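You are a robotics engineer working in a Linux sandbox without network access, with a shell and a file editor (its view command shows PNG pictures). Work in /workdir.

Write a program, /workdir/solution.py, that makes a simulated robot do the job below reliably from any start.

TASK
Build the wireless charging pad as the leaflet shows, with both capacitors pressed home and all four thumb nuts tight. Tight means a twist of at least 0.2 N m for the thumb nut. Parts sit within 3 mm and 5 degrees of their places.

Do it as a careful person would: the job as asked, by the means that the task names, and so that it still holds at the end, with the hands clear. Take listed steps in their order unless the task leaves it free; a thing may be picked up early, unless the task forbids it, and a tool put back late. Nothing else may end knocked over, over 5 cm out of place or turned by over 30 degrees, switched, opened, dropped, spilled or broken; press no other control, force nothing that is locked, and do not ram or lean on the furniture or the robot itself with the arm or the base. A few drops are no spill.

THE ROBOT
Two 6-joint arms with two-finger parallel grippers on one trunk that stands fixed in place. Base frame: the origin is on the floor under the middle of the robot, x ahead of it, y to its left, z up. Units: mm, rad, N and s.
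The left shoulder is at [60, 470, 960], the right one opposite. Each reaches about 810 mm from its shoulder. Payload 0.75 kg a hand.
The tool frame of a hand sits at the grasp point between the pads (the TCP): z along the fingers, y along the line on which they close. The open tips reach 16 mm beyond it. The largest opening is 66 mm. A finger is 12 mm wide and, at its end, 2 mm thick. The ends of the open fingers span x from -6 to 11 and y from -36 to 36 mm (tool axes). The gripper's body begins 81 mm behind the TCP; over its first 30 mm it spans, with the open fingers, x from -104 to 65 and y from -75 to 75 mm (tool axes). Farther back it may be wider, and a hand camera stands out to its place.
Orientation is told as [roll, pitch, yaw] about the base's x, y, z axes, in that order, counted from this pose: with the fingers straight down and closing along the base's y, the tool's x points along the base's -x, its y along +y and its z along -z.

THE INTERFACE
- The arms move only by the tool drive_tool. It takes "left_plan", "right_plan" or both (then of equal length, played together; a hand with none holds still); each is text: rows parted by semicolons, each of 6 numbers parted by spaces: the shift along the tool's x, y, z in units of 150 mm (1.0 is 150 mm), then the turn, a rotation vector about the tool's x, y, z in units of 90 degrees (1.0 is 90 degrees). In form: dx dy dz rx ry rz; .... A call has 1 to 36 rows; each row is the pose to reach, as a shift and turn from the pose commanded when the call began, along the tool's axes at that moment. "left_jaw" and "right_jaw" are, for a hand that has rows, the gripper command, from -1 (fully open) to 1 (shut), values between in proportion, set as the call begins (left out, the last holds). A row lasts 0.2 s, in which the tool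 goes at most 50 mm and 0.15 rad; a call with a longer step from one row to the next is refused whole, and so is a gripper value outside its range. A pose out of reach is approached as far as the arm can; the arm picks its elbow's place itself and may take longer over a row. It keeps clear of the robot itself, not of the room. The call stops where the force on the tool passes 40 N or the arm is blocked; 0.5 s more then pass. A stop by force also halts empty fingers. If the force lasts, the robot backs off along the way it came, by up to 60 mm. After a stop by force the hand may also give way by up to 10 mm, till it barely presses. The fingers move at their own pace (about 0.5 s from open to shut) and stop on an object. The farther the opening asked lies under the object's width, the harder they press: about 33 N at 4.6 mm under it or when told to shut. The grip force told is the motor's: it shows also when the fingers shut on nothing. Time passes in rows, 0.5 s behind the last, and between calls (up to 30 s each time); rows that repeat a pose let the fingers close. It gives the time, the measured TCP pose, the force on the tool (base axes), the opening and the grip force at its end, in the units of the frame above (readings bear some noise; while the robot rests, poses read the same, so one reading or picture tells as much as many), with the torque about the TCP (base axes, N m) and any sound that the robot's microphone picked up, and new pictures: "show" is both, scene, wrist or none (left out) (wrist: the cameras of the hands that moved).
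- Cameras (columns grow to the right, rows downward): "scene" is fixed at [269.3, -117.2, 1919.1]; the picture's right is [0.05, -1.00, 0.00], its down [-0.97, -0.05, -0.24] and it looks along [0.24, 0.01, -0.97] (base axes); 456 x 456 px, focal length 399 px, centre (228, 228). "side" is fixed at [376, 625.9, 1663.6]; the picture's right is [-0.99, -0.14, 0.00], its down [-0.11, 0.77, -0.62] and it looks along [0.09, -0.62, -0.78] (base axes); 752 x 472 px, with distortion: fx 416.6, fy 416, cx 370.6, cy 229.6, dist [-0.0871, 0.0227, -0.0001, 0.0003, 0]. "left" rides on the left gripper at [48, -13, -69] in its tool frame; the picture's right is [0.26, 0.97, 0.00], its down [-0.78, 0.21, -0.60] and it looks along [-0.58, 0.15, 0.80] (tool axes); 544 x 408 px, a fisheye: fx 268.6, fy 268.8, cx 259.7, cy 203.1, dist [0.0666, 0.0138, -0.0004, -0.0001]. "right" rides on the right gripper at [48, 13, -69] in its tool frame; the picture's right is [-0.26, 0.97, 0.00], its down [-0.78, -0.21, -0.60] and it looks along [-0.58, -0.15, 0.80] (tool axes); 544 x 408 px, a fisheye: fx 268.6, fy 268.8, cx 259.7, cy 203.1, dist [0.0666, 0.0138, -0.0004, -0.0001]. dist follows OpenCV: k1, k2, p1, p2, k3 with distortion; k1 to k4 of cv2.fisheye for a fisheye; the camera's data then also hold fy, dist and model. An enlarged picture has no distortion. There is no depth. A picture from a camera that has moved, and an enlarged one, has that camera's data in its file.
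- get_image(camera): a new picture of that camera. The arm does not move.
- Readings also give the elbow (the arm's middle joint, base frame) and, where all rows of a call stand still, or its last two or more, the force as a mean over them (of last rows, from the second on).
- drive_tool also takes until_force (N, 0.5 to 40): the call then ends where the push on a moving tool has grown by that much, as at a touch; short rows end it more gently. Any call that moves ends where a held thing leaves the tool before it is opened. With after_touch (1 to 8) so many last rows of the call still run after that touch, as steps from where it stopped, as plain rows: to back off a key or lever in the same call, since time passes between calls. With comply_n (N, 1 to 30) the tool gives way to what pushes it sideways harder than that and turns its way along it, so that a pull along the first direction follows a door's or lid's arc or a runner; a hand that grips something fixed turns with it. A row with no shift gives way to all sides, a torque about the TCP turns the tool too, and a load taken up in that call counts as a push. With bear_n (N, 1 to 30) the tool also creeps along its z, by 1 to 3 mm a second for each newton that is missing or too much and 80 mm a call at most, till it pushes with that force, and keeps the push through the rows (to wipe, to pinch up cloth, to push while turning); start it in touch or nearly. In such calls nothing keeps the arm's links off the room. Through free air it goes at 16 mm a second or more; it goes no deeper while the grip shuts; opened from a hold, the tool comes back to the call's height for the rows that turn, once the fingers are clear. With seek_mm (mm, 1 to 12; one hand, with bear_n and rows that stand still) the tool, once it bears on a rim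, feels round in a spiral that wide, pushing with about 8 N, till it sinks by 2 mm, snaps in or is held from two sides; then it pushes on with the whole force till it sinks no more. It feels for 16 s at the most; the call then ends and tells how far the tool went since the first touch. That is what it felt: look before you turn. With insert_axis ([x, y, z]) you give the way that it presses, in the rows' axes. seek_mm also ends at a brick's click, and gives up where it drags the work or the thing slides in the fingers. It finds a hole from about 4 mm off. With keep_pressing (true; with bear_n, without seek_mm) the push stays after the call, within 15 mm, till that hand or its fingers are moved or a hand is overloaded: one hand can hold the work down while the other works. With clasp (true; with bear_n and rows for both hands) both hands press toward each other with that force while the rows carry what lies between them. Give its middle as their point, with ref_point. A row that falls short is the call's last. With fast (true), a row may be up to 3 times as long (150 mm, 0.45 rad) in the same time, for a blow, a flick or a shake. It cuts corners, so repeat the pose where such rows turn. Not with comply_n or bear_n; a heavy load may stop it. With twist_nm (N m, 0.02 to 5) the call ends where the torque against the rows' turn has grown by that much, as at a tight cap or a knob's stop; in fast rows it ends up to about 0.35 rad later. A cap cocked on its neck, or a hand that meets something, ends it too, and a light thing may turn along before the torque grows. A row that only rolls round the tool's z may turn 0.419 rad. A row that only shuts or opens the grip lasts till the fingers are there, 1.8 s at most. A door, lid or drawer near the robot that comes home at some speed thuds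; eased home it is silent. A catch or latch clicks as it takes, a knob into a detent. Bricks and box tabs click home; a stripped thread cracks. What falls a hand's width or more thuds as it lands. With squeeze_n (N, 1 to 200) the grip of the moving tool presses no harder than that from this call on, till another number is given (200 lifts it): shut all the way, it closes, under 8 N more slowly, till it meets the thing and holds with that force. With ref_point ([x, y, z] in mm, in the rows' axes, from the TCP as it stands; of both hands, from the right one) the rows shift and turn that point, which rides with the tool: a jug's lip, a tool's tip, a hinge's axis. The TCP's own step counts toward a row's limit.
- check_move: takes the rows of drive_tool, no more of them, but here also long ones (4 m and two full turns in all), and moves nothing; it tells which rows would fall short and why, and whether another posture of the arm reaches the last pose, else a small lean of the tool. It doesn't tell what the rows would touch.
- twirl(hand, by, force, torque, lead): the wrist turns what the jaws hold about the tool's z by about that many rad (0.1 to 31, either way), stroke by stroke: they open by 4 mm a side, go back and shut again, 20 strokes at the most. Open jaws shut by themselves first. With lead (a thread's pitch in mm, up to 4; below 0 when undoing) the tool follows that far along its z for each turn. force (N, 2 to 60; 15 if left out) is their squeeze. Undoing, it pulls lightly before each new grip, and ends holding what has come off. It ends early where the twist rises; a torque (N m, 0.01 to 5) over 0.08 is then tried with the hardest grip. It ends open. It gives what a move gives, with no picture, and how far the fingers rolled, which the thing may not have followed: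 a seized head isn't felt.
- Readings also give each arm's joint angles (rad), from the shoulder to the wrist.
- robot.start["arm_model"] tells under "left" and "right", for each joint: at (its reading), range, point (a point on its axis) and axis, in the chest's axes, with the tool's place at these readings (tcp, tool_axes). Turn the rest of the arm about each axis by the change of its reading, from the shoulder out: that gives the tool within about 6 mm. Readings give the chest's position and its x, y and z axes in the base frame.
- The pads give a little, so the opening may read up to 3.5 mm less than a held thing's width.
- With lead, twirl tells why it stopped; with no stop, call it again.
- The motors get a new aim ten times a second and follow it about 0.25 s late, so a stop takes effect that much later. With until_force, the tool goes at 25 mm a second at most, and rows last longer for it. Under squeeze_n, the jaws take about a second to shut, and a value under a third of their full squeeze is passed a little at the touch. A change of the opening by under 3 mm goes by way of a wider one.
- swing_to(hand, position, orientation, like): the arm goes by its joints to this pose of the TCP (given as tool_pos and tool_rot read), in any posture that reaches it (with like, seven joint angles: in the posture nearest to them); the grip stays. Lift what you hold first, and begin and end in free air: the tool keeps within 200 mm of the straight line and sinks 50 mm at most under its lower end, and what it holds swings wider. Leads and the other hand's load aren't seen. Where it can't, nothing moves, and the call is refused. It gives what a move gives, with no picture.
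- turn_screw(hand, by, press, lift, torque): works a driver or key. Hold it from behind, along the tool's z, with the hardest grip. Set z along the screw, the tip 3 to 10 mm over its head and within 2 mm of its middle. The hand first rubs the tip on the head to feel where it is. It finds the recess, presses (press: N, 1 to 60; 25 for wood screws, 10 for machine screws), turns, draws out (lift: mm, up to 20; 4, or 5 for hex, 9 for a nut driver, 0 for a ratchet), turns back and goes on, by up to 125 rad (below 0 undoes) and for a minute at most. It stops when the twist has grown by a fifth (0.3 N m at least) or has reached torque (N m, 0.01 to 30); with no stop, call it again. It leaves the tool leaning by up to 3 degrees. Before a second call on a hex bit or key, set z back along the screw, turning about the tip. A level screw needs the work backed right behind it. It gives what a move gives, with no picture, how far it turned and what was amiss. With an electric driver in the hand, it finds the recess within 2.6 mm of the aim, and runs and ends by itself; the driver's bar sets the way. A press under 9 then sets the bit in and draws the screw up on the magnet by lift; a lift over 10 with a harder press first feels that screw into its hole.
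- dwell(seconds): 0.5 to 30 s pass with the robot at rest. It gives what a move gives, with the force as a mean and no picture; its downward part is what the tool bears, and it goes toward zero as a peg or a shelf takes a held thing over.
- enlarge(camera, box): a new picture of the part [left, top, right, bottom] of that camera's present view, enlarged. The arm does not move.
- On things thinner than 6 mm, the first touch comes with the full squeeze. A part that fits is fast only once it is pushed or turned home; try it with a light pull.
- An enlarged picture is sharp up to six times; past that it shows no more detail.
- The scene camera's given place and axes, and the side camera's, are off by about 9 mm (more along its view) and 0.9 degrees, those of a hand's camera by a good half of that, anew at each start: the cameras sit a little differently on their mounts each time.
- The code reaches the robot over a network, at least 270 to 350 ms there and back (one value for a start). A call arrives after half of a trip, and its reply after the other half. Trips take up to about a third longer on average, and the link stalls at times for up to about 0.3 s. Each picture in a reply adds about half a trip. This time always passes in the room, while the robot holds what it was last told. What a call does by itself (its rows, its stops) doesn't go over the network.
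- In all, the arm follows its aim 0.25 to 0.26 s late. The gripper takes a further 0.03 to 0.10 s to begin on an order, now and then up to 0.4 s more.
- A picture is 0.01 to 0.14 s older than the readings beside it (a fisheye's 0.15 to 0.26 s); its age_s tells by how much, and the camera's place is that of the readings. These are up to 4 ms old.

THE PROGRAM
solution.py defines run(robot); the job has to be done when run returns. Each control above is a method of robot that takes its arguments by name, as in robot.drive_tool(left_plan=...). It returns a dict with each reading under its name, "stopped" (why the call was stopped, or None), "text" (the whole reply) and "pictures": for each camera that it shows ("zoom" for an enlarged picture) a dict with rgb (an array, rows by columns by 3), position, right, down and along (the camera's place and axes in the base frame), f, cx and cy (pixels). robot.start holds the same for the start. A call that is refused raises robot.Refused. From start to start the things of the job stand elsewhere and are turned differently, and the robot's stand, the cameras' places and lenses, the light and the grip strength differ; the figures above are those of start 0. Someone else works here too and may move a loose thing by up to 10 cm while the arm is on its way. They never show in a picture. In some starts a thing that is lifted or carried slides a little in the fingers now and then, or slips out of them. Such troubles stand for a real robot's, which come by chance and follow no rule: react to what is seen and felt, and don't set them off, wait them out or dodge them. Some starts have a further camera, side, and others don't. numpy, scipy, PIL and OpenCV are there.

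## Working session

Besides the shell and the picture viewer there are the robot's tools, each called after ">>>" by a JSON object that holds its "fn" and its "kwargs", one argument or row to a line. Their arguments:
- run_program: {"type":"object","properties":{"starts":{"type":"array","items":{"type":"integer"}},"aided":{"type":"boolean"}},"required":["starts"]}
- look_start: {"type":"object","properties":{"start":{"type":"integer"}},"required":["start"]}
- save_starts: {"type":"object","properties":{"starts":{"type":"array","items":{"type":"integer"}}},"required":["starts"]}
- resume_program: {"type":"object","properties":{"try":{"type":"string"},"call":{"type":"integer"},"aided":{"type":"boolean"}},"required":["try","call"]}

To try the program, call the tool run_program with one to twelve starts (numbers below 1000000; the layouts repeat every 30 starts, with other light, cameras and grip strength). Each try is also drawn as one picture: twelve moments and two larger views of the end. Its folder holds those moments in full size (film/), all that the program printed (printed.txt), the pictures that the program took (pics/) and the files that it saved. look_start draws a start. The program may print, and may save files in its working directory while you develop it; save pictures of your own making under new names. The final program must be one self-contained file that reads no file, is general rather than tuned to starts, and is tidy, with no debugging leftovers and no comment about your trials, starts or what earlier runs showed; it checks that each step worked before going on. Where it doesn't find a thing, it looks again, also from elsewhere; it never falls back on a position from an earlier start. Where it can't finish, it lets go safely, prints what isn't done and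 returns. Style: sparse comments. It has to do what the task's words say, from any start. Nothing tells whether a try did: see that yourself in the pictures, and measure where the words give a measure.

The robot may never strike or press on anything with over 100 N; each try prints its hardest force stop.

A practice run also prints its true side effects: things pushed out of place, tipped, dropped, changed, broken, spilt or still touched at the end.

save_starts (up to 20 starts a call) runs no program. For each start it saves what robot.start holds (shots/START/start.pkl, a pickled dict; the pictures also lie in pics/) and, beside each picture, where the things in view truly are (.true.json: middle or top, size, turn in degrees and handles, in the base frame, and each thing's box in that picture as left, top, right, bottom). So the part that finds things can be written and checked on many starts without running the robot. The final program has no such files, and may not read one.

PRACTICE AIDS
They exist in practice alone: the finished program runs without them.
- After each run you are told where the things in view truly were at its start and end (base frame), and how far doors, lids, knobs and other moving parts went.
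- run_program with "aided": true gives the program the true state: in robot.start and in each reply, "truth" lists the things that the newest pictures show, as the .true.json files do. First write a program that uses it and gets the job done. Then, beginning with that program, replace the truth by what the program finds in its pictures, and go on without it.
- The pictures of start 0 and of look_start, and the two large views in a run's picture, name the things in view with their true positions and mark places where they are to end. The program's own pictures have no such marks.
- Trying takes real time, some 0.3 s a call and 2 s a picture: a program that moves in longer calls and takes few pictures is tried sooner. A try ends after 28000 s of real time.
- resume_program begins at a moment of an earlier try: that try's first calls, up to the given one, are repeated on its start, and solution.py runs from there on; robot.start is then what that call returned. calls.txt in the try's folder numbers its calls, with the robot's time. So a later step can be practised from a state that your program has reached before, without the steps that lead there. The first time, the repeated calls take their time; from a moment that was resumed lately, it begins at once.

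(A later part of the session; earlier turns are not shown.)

```bash
cd /workdir && cat src/60_job.py src/dev.py
```

```text
# ---------------------------------------------------------------- moving about and looking

HEADROOM, TALLEST = 18., 50.
SURVEY = [(-190, 30), (-160, 230), (-30, 230), (120, 250), (140, 440), (-10, 440), (-160, 440)]
ROUND_THE_BASE = [(0, .45, 0, 260), (-.9, 0, 0, 220), (-.5, .3, -.25, 230), (0, 0, 0, 190), (.7, .3, .25, 230), (1.3, 0, 0, 260)]


def outward(arm):
    return np.sign(SHOULDER[arm.side][1])


def bearing(arm, point):
    x, y = point[:2] - SHOULDER[arm.side][:2]
    return np.arctan2(y, x)


def looking_at(arm, point, distance, turn=0., lean=0., cant=0., high=.33):
    """A pose from which the hand's camera sees the point, so high over the picture's middle."""
    heading = bearing(arm, point)
    for extra in np.arange(0, .7, .05):
        T = pose(R=rot_exp(rot_z(heading) @ (0, -extra, 0))) @ tool_at((0, 0, 0), heading + turn, lean, cant)
        T = shifted(T, point - apply(T @ arm.mount, unit(np.array([0, -high, 1])) * distance))
        if arm.joints_for(T)[2] > .6:
            break
    return within_reach(arm.side, T)


def view_from(arm):
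    view = View(arm.picture, arm.tool @ arm.mount, [(fingers(arm.width), arm.tool)], arm.gain)
    view.arm, view.joints = arm, arm.q
    return view


def corrected(view):
    """The view as the arm's latest calibration has it."""
    arm, view = view.arm, copy.copy(view)
    tool = arm.root @ fk(arm.side, view.joints + arm.offset)
    view.camera, view.others, view.gain = tool @ arm.mount, [(view.others[0][0], tool)], np.float32(arm.gain)
    return view


def level_base(T):
    return flat(*T[:2, 3], BENCH + PLATE, yaw_of(T))


def roughly(view, shape, T, steps):
    """Of the pose nudged by each of some steps, the one that suits the view best."""
    outline, poses = Outline(view, shape, T, 120, True), [nudged(T, step) for step in steps]
    return poses[outline.scores(poses, 3.).argmax()] if len(outline) > 8 else T


def level_steps(shift, step, turn):
    return np.insert(grid(steps_to(shift, step), steps_to(shift, step), steps_to(turn, 4) * DEG), [2, 2, 2], 0, 1)


class Scout:
    """Takes the hands over the bench, and finds out what is on it."""

    def __init__(self, robot):
        self.robot, self.bench = robot, Bench()
        self.arms = [Arm(robot, side) for side in SHOULDER]

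    def fly(self, arm, goal, grip=None, **options):
        """Goes up, over everything and down."""
        side, cloud = arm.side, hand_points(66.)
        if grip:
            cloud = np.vstack([cloud, apply(grip.held, grip.part.kind.shape.points[::3])])
        poses = np.array([arm.tool] + way(side, arm.tool, goal, 34.))
        room = (cloud @ poses[:, 2, :3].T + poses[:, 2, 3]).min(0) - BENCH - TALLEST
        if self.bench.fixtures:
            room = np.minimum(room, self.bench.relief(grip and grip.part).clearance(poses, cloud, 12))
        rows = np.arange(len(poses))
        heights = (poses[:, 2, 3] + np.maximum(HEADROOM - room, 0) - 12 * np.abs(rows[:, None] - rows)).max(1)
        over = [within_reach(side, raised(T, z - T[2, 3])) for T, z in zip(poses, heights)]
        arm.follow(way(side, arm.tool, over[0], 30.) + over[1:] + way(side, over[-1], goal, 20.), **options)

    def park(self, arm):
        if not arm.parked:
            self.fly(arm, tool_at((300, 450 * outward(arm), 1000)))
            arm.parked = True

    def visit(self, arm, goal, grip=None, **options):
        """Goes to the goal and takes a picture."""
        for other in self.arms:
            if other is not arm:
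                self.park(other)
        self.fly(arm, goal, grip, look=True, **options)
        if not alike(arm.tool, goal, 20., .12):
            arm.synced = False
            raise Trouble('the %s arm did not arrive' % arm.side)
        return view_from(arm)

    def look_from(self, arm, T):
        if self.bench.fixtures:
            T = within_reach(arm.side, raised(T, max(25 - self.bench.relief().clearance([T], hand_points(66.), 15)[0], 0)))
        return self.visit(arm, T, jaw=66.)

    def survey(self, arm, centre, scatter=0.):
        views = []
        for x, y in SURVEY + np.random.normal(0, scatter, (len(SURVEY), 2)):
            point = np.array([centre[0] + x, centre[1] + y * outward(arm), BENCH + PLATE])
            views.append(self.look_from(arm, looking_at(arm, point, 310, -bearing(arm, point) - .25 * outward(arm), high=.5)))
        return views

    def sight_base(self, arm):
        """Finds the fingers and the bare base from high up."""
        for x, y in [(490, 0), (520, 60), (520, -60), (440, 0)]:
            self.look_from(arm, looking_at(arm, np.array([x, y, BENCH]), 370, .5 * outward(arm)))
            arm.fingers = find_fingers(arm, [arm.picture, self.robot.start['pictures'][arm.side]])
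            arm.mount = inv(arm.fingers.pose) @ arm.told_mount
            view = view_from(arm)
            fit = find_base(view, (x, y), 200, np.arange(0, 360, 4) * DEG)
            log('first sight', arm.side, 'fingers', arm.fingers.support, fit and fit.support)
            if fit:
                return view, fit
        raise Trouble('the base was not found')

    def get_bearings(self):
        """Learns the arms' errors from the base and the trays, and finds all the parts."""
        bench, sightings, views, base = self.bench, [], [], None
        for count, arm in enumerate(self.arms, 1):
            view, fit = self.sight_base(arm)
            sightings.append((arm, view, BASE, fit))
            base = calibrate(self.arms[:count], sightings, {BASE: level_base(fit.pose) if base is None else base})[BASE]
            for turn, lean, cant, distance in ROUND_THE_BASE:
                view = self.look_from(arm, looking_at(arm, apply(base, (10, 0, 0)), distance, turn * outward(arm), lean, cant * outward(arm)))
                fit = find_base(view, base[:2, 3], 40, yaw_of(base) + steps_to(6, 3) * DEG)
                log('sight', fit and fit.support, fit and difference(fit.pose, base) * K)
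                if fit:
                    sightings.append((arm, view, BASE, fit))
                    base = calibrate(self.arms[:count], sightings, {BASE: base})[BASE]
            own = [corrected(view).among([(BASE, base)]) for seer, view, _, _ in sightings if seer is arm]
            if len(own) < 6:
                raise Trouble('the base did not stay where it was')
            arm.gain = white_balance(own, base)
            views += self.survey(arm, apply(base, (24, 0, 0)))
        views = [corrected(view).among([(BASE, base)]) for view in views]
        fixtures = find_fixtures(views, base[:2, 3])
        for view in views:
            tray = min(TRAYS, key=lambda tray: norm(apply(fixtures[tray], tray.balls[0, :3]) - view.eye))
            fit = Fit([view.among([(TABLE, fixtures[TABLE])])], tray, fixtures[tray], belief(20, 20, 20, .1, .1, .1), 6.)
            if fit.support > .4 and fit.count > 120:
                sightings.append((view.arm, view, tray, fit))
        fixtures.update(calibrate(self.arms, sightings, {BASE: base, **{tray: fixtures[tray] for tray in TRAYS}}))
        bench.base, bench.fixtures = fixtures.pop(BASE), {**fixtures, BACKDROP: fixtures[TABLE], STAND: np.eye(4)}
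        views = [corrected(view) for view in views]
        for kind in (COIL, COVER, CAPACITOR, NUT, SPACER, BAR):
            self.detect(views, kind, fixtures[TABLE][:2, 3], (260, 600))

    def detect(self, views, kind, centre, half):
        """Adds the missing parts of a kind that the views show in an area."""
        bench = self.bench
        keep_out = Relief(bench.fixtures[TABLE][:3, 3]).plus([(BACKDROP, bench.fixtures[BACKDROP])])
        views, relief = [view.among(bench.shapes()) for view in views], bench.relief(BACKDROP, STAND, *bench.loose())
        known = [part for part in bench.parts if part.kind is kind]
        fits = find_parts(views, kind, len(kind.seats) - len(known), centre, half, relief, keep_out, known)
        log('found', kind.name, *['%.2f/%.2f %s' % (fit.support, fit.merit, where(fit.pose)) for fit in fits])
        [snap('found', fit, kind, fit.pose, []) for fit in fits]  # dev
        found = [Part(kind, fit.pose, fit.flat) for fit in fits]
        bench.parts += found
        return found

    def search(self, kind):
        table = self.bench.fixtures[TABLE][:2, 3]
        self.detect([view for arm in self.arms for view in self.survey(arm, table, 25.)], kind, table, (260, 600))

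    def look_round(self, point):
        arm = min(self.arms, key=lambda arm: norm(point - SHOULDER[arm.side]))
        return [self.look_from(arm, looking_at(arm, point, 260, turn, high=.4)) for turn in (-.8, 0, .8)]

    def find_again(self, part, views=()):
        """Looks round the place at which a part was last known, and in the seat there."""
        point = np.r_[part.pose[:2, 3], BENCH + PLATE]
        views = [*views, *self.look_round(point)] if len(views) < 3 else views
        if not self.seen_in_seat(part, views, part.kind.sure):
            self.bench.parts.remove(part)
            for found in self.detect(views, part.kind, point, 140):
                found.misses, found.latched = part.misses, part.latched
                found.fresh = not self.seen_in_seat(found, views, .4)

    def seen_in_seat(self, part, views, least):
        """Whether the views show the part in the nearest free seat. It then counts as fitted; a capacitor only if it has clicked."""
        bench, kind, seat = self.bench, part.kind, self.bench.nearest_seat(part)
        if gap(part.pose, bench.base @ seat) > 20:
            return False
        bases, views = [self.fit_base(view) for view in views], [view.among(bench.shapes(part)) for view in views]
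        for view, base in zip(views, bases):
            view.camera = bench.base @ inv(base) @ view.camera
        place = bench.base @ seat
        guess = raised(kind.nearest(place, part.pose), kind.stop)
        fits = [Fit(views, kind.shape, guess, belief(2, 2, 3, .06, .06, .06), reach, doubtful=True) for reach in (3., 6.)]
        fit = max(fits, key=lambda fit: fit.support + .04 * sits(kind, fit.pose, place))
        log('inspect', kind.name, '%.2f' % fit.support, fit.count, difference(fit.pose, kind.nearest(place, fit.pose)) * K)
        snap('inspect', fit, kind, guess, views)
        if not (credible(kind, fit, views, least) and sits(kind, fit.pose, place)):
            return False
        if kind is CAPACITOR and not part.latched:
            part.pose, part.flat = fit.pose, False
            return True
        found = inv(bench.base) @ fit.pose
        part.seat = flat(*found[:2, 3], seat[2, 3], yaw_of(found)) if kind in (COIL, COVER) else seat
        part.pose, part.height, bench.just_found = bench.base @ part.seat, found[2, 3] - seat[2, 3], False
        return True

    def refit(self, part, views):
        """Brings a loose part's pose up to date from close by. If it isn't there, looks for it and says so."""
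        kind, seeing = part.kind, [view.among(self.bench.shapes(part)) for view in views]
        prior = belief(5, 5, .3, .004, .004, .3) if part.flat else belief(3, 3, 2, .08, .08, .1)
        rough = roughly(seeing[0], kind.shape, part.pose, level_steps(9, 1.5, 0 if kind.round and part.pose[2, 2] > .9 else 12))
        fit = max((Fit(seeing, kind.shape, T, prior, 5., doubtful=True) for T in (part.pose, rough)), key=lambda fit: fit.support)
        log('refit', kind.name, '%.2f' % fit.support, fit.count, part.flat, difference(kind.nearest(fit.pose, part.pose), part.pose) * K, right_way_round(kind, seeing, fit.pose) if kind is CAPACITOR else '')
        snap('refit', fit, kind, part.pose, seeing, flat=part.flat)
        if not credible(kind, fit, seeing, .3 if part.fresh else kind.sure):
            self.find_again(part, views)
            return False
        part.pose, part.fresh = tidy(kind, fit.pose), False
        return True

    def fit_base(self, view):
        """The base as the view shows it."""
        bench, prior = self.bench, belief(2, 2, 1, .005, .005, .02)
        shape, view = bench.assembly(view)
        fit = Fit([view], shape, bench.base, prior, 5.)
        if fit.support < .5 and fit.count > 60:
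            other = Fit([view], shape, roughly(view, shape, bench.base, level_steps(15, 1.5, 8)), prior, 5.)
            fit = other if other.support > fit.support + .1 else fit
        log('base %.2f' % fit.support, fit.count, difference(fit.pose, bench.base) * K)
        snap('base', fit, None, bench.base, [view], firm=[(p.kind.name, p.seat) for p in bench.parts if p.seat is not None])
        if fit.count > 60 and fit.support > .35:
            bench.move_base(level_base(fit.pose))
            return fit.pose
        if fit.count > 60 and fit.support < .25 and not bench.just_found:
            bench.lost = True
            raise Trouble('the base is not where it was')
        return bench.base

    def find_base_again(self):
        bench = self.bench
        arm = min(self.arms, key=lambda arm: norm(bench.base[:3, 3] - SHOULDER[arm.side]))
        shape, view = bench.assembly(self.look_from(arm, looking_at(arm, apply(bench.base, (24, 0, 0)), 350, np.random.uniform(-.8, .8))))
        starts = [roughly(view, shape, nudged(bench.base, turn), level_steps(110, 4, 0)) for turn in level_steps(0, 1, 36)]
        fit = max((Fit([view], shape, T, belief(20, 20, 3, .02, .02, .2)) for T in starts + [bench.base]), key=lambda fit: fit.support)
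        log('base again %.2f' % fit.support, fit.count, difference(fit.pose, bench.base) * K)
        if fit.support < .35:
            raise Trouble('the base was not found')
        bench.move_base(level_base(fit.pose))
        bench.lost, bench.just_found = False, True
import pickle, time, sys, os, traceback
np.set_printoptions(precision=2, suppress=True, linewidth=200)


class Spy:
    """Development wrapper: logs each call with its reply, pictures apart."""
    def __init__(self, robot):
        self.tag = None; self.r = robot; self.start = robot.start; self.Refused = robot.Refused; self.n = 0
        self.f = open('log.pkl', 'wb'); self.keep('start', {}, robot.start); self.t0 = time.time(); self.tag = None
    def keep(self, name, kw, r):
        r = dict(r); P = {}
        for k, p in (r.get('pictures') or {}).items():
            P[k] = dict(p); P[k]['rgb'] = cv2.imencode('.jpg', p['rgb'][:, :, ::-1], [1, 97, cv2.IMWRITE_JPEG_SAMPLING_FACTOR, cv2.IMWRITE_JPEG_SAMPLING_FACTOR_444])[1]
        r['pictures'] = P
        pickle.dump(dict(n=self.n, name=name, kw=kw, r=r, tag=getattr(self, 'tag', None)), self.f); self.f.flush()
    def __getattr__(self, name):
        def call(**kw):
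            r = getattr(self.r, name)(**kw); self.n += 1; self.keep(name, kw, r)
            if r.get('heard'): log('HEARD', r['heard'])
            return r
        return call


def load_log(path):
    out = []
    with open(path, 'rb') as f:
        while True:
            try: e = pickle.load(f)
            except Exception: return out
            out.append(e)


def pic_of(e, k):
    p = dict(e['r']['pictures'][k]); p['rgb'] = cv2.imdecode(p['rgb'], 1)[:, :, ::-1].copy(); return p


K = np.array([1, 1, 1, 57.3, 57.3, 57.3]); JOB = None; OUT = None; RESUME = None; LAST = None; STAGES = None; CAP = 1e9
def watch(job):
    global JOB, OUT
    JOB = job; OUT = open('out.txt', 'w', buffering=1); os.makedirs('snaps', exist_ok=True)
def fmt(v):
    if isinstance(v, np.ndarray): return '[' + ' '.join('%.1f' % x for x in v.ravel()) + ']'
    return '%.2f' % v if isinstance(v, float) else str(v)
def log(*a):
    if JOB: print('%d t%.0f' % (JOB.robot.n, max(x.reply['time'] for x in JOB.arms)), *map(fmt, a), file=OUT)
def where(T): return '(%.0f,%.0f,%.0f t%.0f)' % (*T[:3, 3], tilt_of(T) / DEG)
def show(h):
    return '%s%s w%.0f l%.0f q%.2f g%.0f' % (h.arm.side[0], where(h.part), h.width, np.arccos(-h.tool[2, 2]) / DEG, h.arm.joints_for(h.tool)[2], (h.opening - h.width) / 2)
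def pack(v):
    d = dict(v.__dict__); d.pop('arm', None); d['rgb'] = cv2.imencode('.jpg', v.rgb, [1, 98, cv2.IMWRITE_JPEG_SAMPLING_FACTOR, cv2.IMWRITE_JPEG_SAMPLING_FACTOR_444])[1]
    names = {id(getattr(x, 'shape', x)): k for k, x in NAMED().items()}
    d['others'] = [(names.get(id(s), ('fingers', abs(s.solids[0][1][1, 0, 1]) * 2)), T) for s, T in v.others]; return d
def snap(name, fit, kind, guess, views, **extra):
    if not JOB: return
    if views:
        with open('snaps/ctx.pkl', 'ab') as f: pickle.dump(dict(name=name, n=JOB.robot.n, kind=kind and kind.name, guess=guess, pose=fit.pose, support=fit.support, views=[pack(v) for v in views], **extra), f)
    if not fit.outlines: return
    o = fit.outlines[0]; v = o.view; im = np.uint8(255 * (np.clip(v.rgb * v.gain, 0, 255) / 255.) ** .8)[:, :, ::-1]
    im = cv2.resize(im, None, fx=2, fy=2, interpolation=cv2.INTER_CUBIC); px = v.project(apply(fit.pose, o.points)); e, _ = o.errors(fit.pose)
    for p, m, x in zip(px, o.merit, e):
        cv2.circle(im, tuple(np.round(((p + .5) * 2 - .5) * 8).astype(int)), 6, (0, 255, 0) if m > 0 and abs(x) < .8 else (0, 200, 255) if m > 0 else (255, 0, 255), -1, cv2.LINE_AA, 3)
    if name != 'base':
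        c = (px.min(0) + px.max(0)); h = max(int((px.max(0) - px.min(0)).max()) + 30, 90); im = cv2.getRectSubPix(im, (2 * h, 2 * h), tuple(map(float, c)))
    JOB.snaps = getattr(JOB, 'snaps', 0) + 1
    cv2.imwrite('snaps/%04d_%s_%d.jpg' % (JOB.robot.n, name, JOB.snaps), im, [1, 88])
class Pk(pickle.Pickler):
    def persistent_id(s, o):
        if isinstance(o, Spy): return 'robot'
        if isinstance(o, (Shape, Kind)):
            for k, v in NAMED().items():
                if v is o: return k
class Uk(pickle.Unpickler):
    def persistent_load(s, k): return s.robot if k == 'robot' else NAMED()[k]
def NAMED():
    return {'BASE': BASE, 'T0': TRAYS[0], 'T1': TRAYS[1], 'TABLE': TABLE, 'FLOOR': FLOOR, 'BACKDROP': BACKDROP, 'HANDLE': HANDLE, 'STAND': STAND, **{k.name: k for k in LEAFLET_ORDER}}
def state_of(job):
    arms = [{k: v for k, v in a.__dict__.items() if k not in ('robot', 'reply', 'picture', 'fingers')} for a in job.arms]
    return dict(arms=arms, base=job.bench.base, fixtures=job.bench.fixtures, parts=[p.__dict__ for p in job.bench.parts], n=job.robot.n,
                extra={k: v for k, v in job.__dict__.items() if k not in ('robot', 'arms', 'bench', 'grip')})
def checkpoint(job):
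    with open('snaps/state%04d.pkl' % job.robot.n, 'wb') as f: Pk(f).dump(state_of(job))
    log('CHECKPOINT')
def restore(job, path):
    u = Uk(open(path, 'rb')); u.robot = job.robot; s = u.load()
    for a, d in zip(job.arms, s['arms']): a.__dict__.update(d)
    job.bench.base, job.bench.fixtures = s['base'], s['fixtures']; job.bench.parts = []; job.__dict__.update(s['extra'])
    for d in s['parts']: p = Part(None, None); p.__dict__.update(d); job.bench.parts.append(p)
    job.robot.n = s['n']; return job
def resume(robot):
    if RESUME and robot.start['time'] > 0: return restore(Job(Spy(robot)), RESUME)
def stages(job):
    if not STAGES: return LEAFLET_ORDER
    return STAGES(int(os.getcwd().split('start')[-1]))
def overdue(job): return max(x.reply['time'] for x in job.arms) > CAP
```

```bash
cd /workdir && cat w8.py && export OMP_NUM_THREADS=1 && python3 w8.py 2>&1 | tail -40
```

```text
import glob,re,sys,numpy as np
np.set_printoptions(precision=1,suppress=True,linewidth=180)
R=[]
for f in sorted(glob.glob('runs/02[47]_start*/out.txt')):
    for l in open(f):
        if ' home ' in l:
            w=l.split(); v=[float(x) for x in re.findall(r'-?\d+\.\d+',l.split('home')[1])]
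            R.append([int(f.split('start')[1].split('/')[0]),w[3]=='l',int(w[4])]+v)
R=np.array(R); print(R.shape)
for side in (1,0):
  for e in (-1,1):
    for lo,hi in ((0,.55),(.55,.65),(.65,.8),(.8,1.),(1.,1.4),(1.4,3)):
        m=(R[:,1]==side)&(R[:,2]==e)&(R[:,15]>lo)&(R[:,15]<=hi)
        if m.sum()>8: print('lr'[1-side],e,lo,m.sum(),'mean',R[m,3:9].mean(0),'sd',R[m,3:6].std(0),'bias',R[m,9:15].mean(0),'sat %.2f'%(abs(R[m,11])>9.5).mean())
for s in np.unique(R[:,0]):
    m=(R[:,0]==s)&(R[:,1]==1)&(R[:,2]==-1)&(R[:,15]<1)
    if m.sum()>5: print(int(s),m.sum(),'mean',R[m,3:6].mean(0),'sd',R[m,3:6].std(0),'bias',R[m,9:15].mean(0),'sat %.2f'%(abs(R[m,11])>9.5).mean())
(2346, 16)
l -1 0 35 mean [ 1.6 -2.5  4.7 -0.5 -0.4  0. ] sd [1.3 1.5 2.8] bias [ 1.4 -3.4  7.4 -2.9 -4.1  4.6] sat 0.60
l -1 0.55 47 mean [ 1.3 -0.8  2.2 -0.1 -0.2  0. ] sd [0.8 0.9 1.5] bias [ 0.9 -1.8  6.6 -3.6 -1.6  4.5] sat 0.32
l -1 0.65 83 mean [ 1.1 -1.   2.5 -0.2 -0.3 -0. ] sd [1.1 1.3 2.5] bias [ 0.8 -1.3  6.8 -2.1 -2.3  3.6] sat 0.39
l -1 0.8 58 mean [ 0.9 -0.8  1.6 -0.2 -0.2  0. ] sd [0.9 1.  1.5] bias [ 0.5 -0.8  6.5 -1.9 -2.   3.2] sat 0.38
l -1 1.0 29 mean [ 0.  -0.2 -0.  -0.1 -0.  -0.1] sd [1.  0.9 1.3] bias [ 0.8  0.1  3.3 -0.4 -0.3  1.1] sat 0.03
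l -1 1.4 28 mean [-0.4  0.5 -1.1  0.1  0.2 -0.1] sd [1.1 0.9 0.8] bias [ 0.  -1.7  3.7 -0.8  0.1  0.6] sat 0.00
l 1 0.55 27 mean [ 0.6  0.4  0.7  0.  -0.  -0.1] sd [0.8 0.6 1.5] bias [ 0.1 -0.3  2.1 -1.2 -0.7  1. ] sat 0.07
l 1 0.65 146 mean [ 0.2 -0.4  0.7 -0.1 -0.1  0. ] sd [0.9 1.  1.4] bias [ 0.6  1.2 -0.2 -0.5  1.   1.2] sat 0.01
l 1 0.8 356 mean [ 0.3 -0.4  0.9 -0.1 -0.1  0. ] sd [0.8 0.7 1.2] bias [-0.2 -0.5  2.1 -0.8  0.3  0.1] sat 0.11
l 1 1.0 290 mean [ 0.1 -0.2  0.2 -0.  -0.  -0. ] sd [0.8 0.7 1.4] bias [ 0.1 -0.1  0.2 -0.2  0.7 -0.5] sat 0.02
l 1 1.4 263 mean [-0.7  0.3 -1.   0.1  0.2 -0. ] sd [0.8 0.8 0.8] bias [ 0.2 -1.  -0.1 -0.2  0.8 -0.1] sat 0.00
r -1 0.65 17 mean [ 0.8  1.3  1.5  0.2 -0.2  0. ] sd [0.9 1.  1.5] bias [-0.4 -0.1  3.5  1.6  0.4 -1.3] sat 0.00
r -1 0.8 19 mean [ 1.1  0.4  1.   0.2 -0.1 -0. ] sd [0.9 0.7 1.3] bias [ 0.6  0.5  2.1  1.   0.6 -0.7] sat 0.00
r -1 1.0 40 mean [-0.2 -0.  -0.1  0.   0.   0. ] sd [1.  0.8 1.4] bias [-0.2  0.4  3.2  0.1  0.4 -0.2] sat 0.00
r -1 1.4 27 mean [ 0.2  0.2 -0.9 -0.   0.1  0. ] sd [1.9 1.1 1.3] bias [ 0.3 -3.6  0.7  2.5 -0.7 -2. ] sat 0.00
r 1 0.55 14 mean [ 0.3  0.4  1.3  0.1 -0.1 -0. ] sd [0.5 0.7 1.3] bias [0.9 0.5 0.7 0.1 1.  0. ] sat 0.00
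r 1 0.65 146 mean [-0.6 -0.4 -0.6  0.  -0.   0. ] sd [1.4 1.6 2.9] bias [ 0.2  2.2 -2.4 -1.6  3.3  1.6] sat 0.18
r 1 0.8 335 mean [ 0.3  0.2  0.8  0.1 -0.1 -0. ] sd [0.7 0.7 1. ] bias [ 0.5 -0.5  0.6  0.4  1.  -0. ] sat 0.01
r 1 1.0 169 mean [-0.1  0.  -0.1  0.   0.   0. ] sd [0.9 0.7 1.1] bias [ 0.8 -1.7  1.1  0.4  0.3 -0.4] sat 0.01
r 1 1.4 195 mean [-0.7 -0.4 -1.1 -0.1  0.2 -0. ] sd [0.9 0.8 1. ] bias [ 0.5 -2.3  0.6  0.5  0.3 -0.9] sat 0.00
43 17 mean [ 0.9 -0.5  1.2] sd [1.2 0.7 1.3] bias [-0.4 -1.2  7.8 -0.4 -0.5  0.7] sat 0.29
47 11 mean [ 2.3 -0.8  3.5] sd [0.7 0.9 1.7] bias [-0.4 -2.1  8.  -2.8 -3.8  5.2] sat 0.55
56 7 mean [ 0.4 -0.1  1.2] sd [0.6 0.8 1.5] bias [-0.   2.3  2.7 -0.7 -0.3  0.7] sat 0.00
58 23 mean [ 1.6 -0.9  2.5] sd [0.9 0.8 1.7] bias [ 0.9 -4.6  8.9 -6.1 -3.5  7.6] sat 0.78
60 13 mean [ 0.6 -1.3  2.2] sd [0.9 1.  1.4] bias [ 1.5  0.8  4.1 -2.5  0.1  2.8] sat 0.08
63 26 mean [ 1.5 -2.   2.9] sd [0.9 1.  1.6] bias [ 1.6 -2.4  8.7 -3.4 -5.1  6.1] sat 0.77
64 9 mean [ 0.6 -0.1  1.4] sd [0.9 1.  2.1] bias [ 0.   2.9  4.3 -0.7 -0.3  2.5] sat 0.00
70 15 mean [0.9 0.  1.2] sd [0.9 0.7 1. ] bias [-1.  -0.1  4.  -3.8 -0.5  2. ] sat 0.13
81 12 mean [ 0.4 -0.6  1.2] sd [0.9 1.2 2. ] bias [1.1 0.5 7.  0.6 0.3 1.1] sat 0.00
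83 49 mean [ 1.3 -2.   3.6] sd [1.1 1.4 2.7] bias [ 1.9 -4.3  9.4 -4.  -4.7  6. ] sat 0.78
87 6 mean [ 1.2 -1.8  3.9] sd [1.  1.4 1.4] bias [ 1.  -0.2  3.2 -2.5 -1.3  3.9] sat 0.00
```

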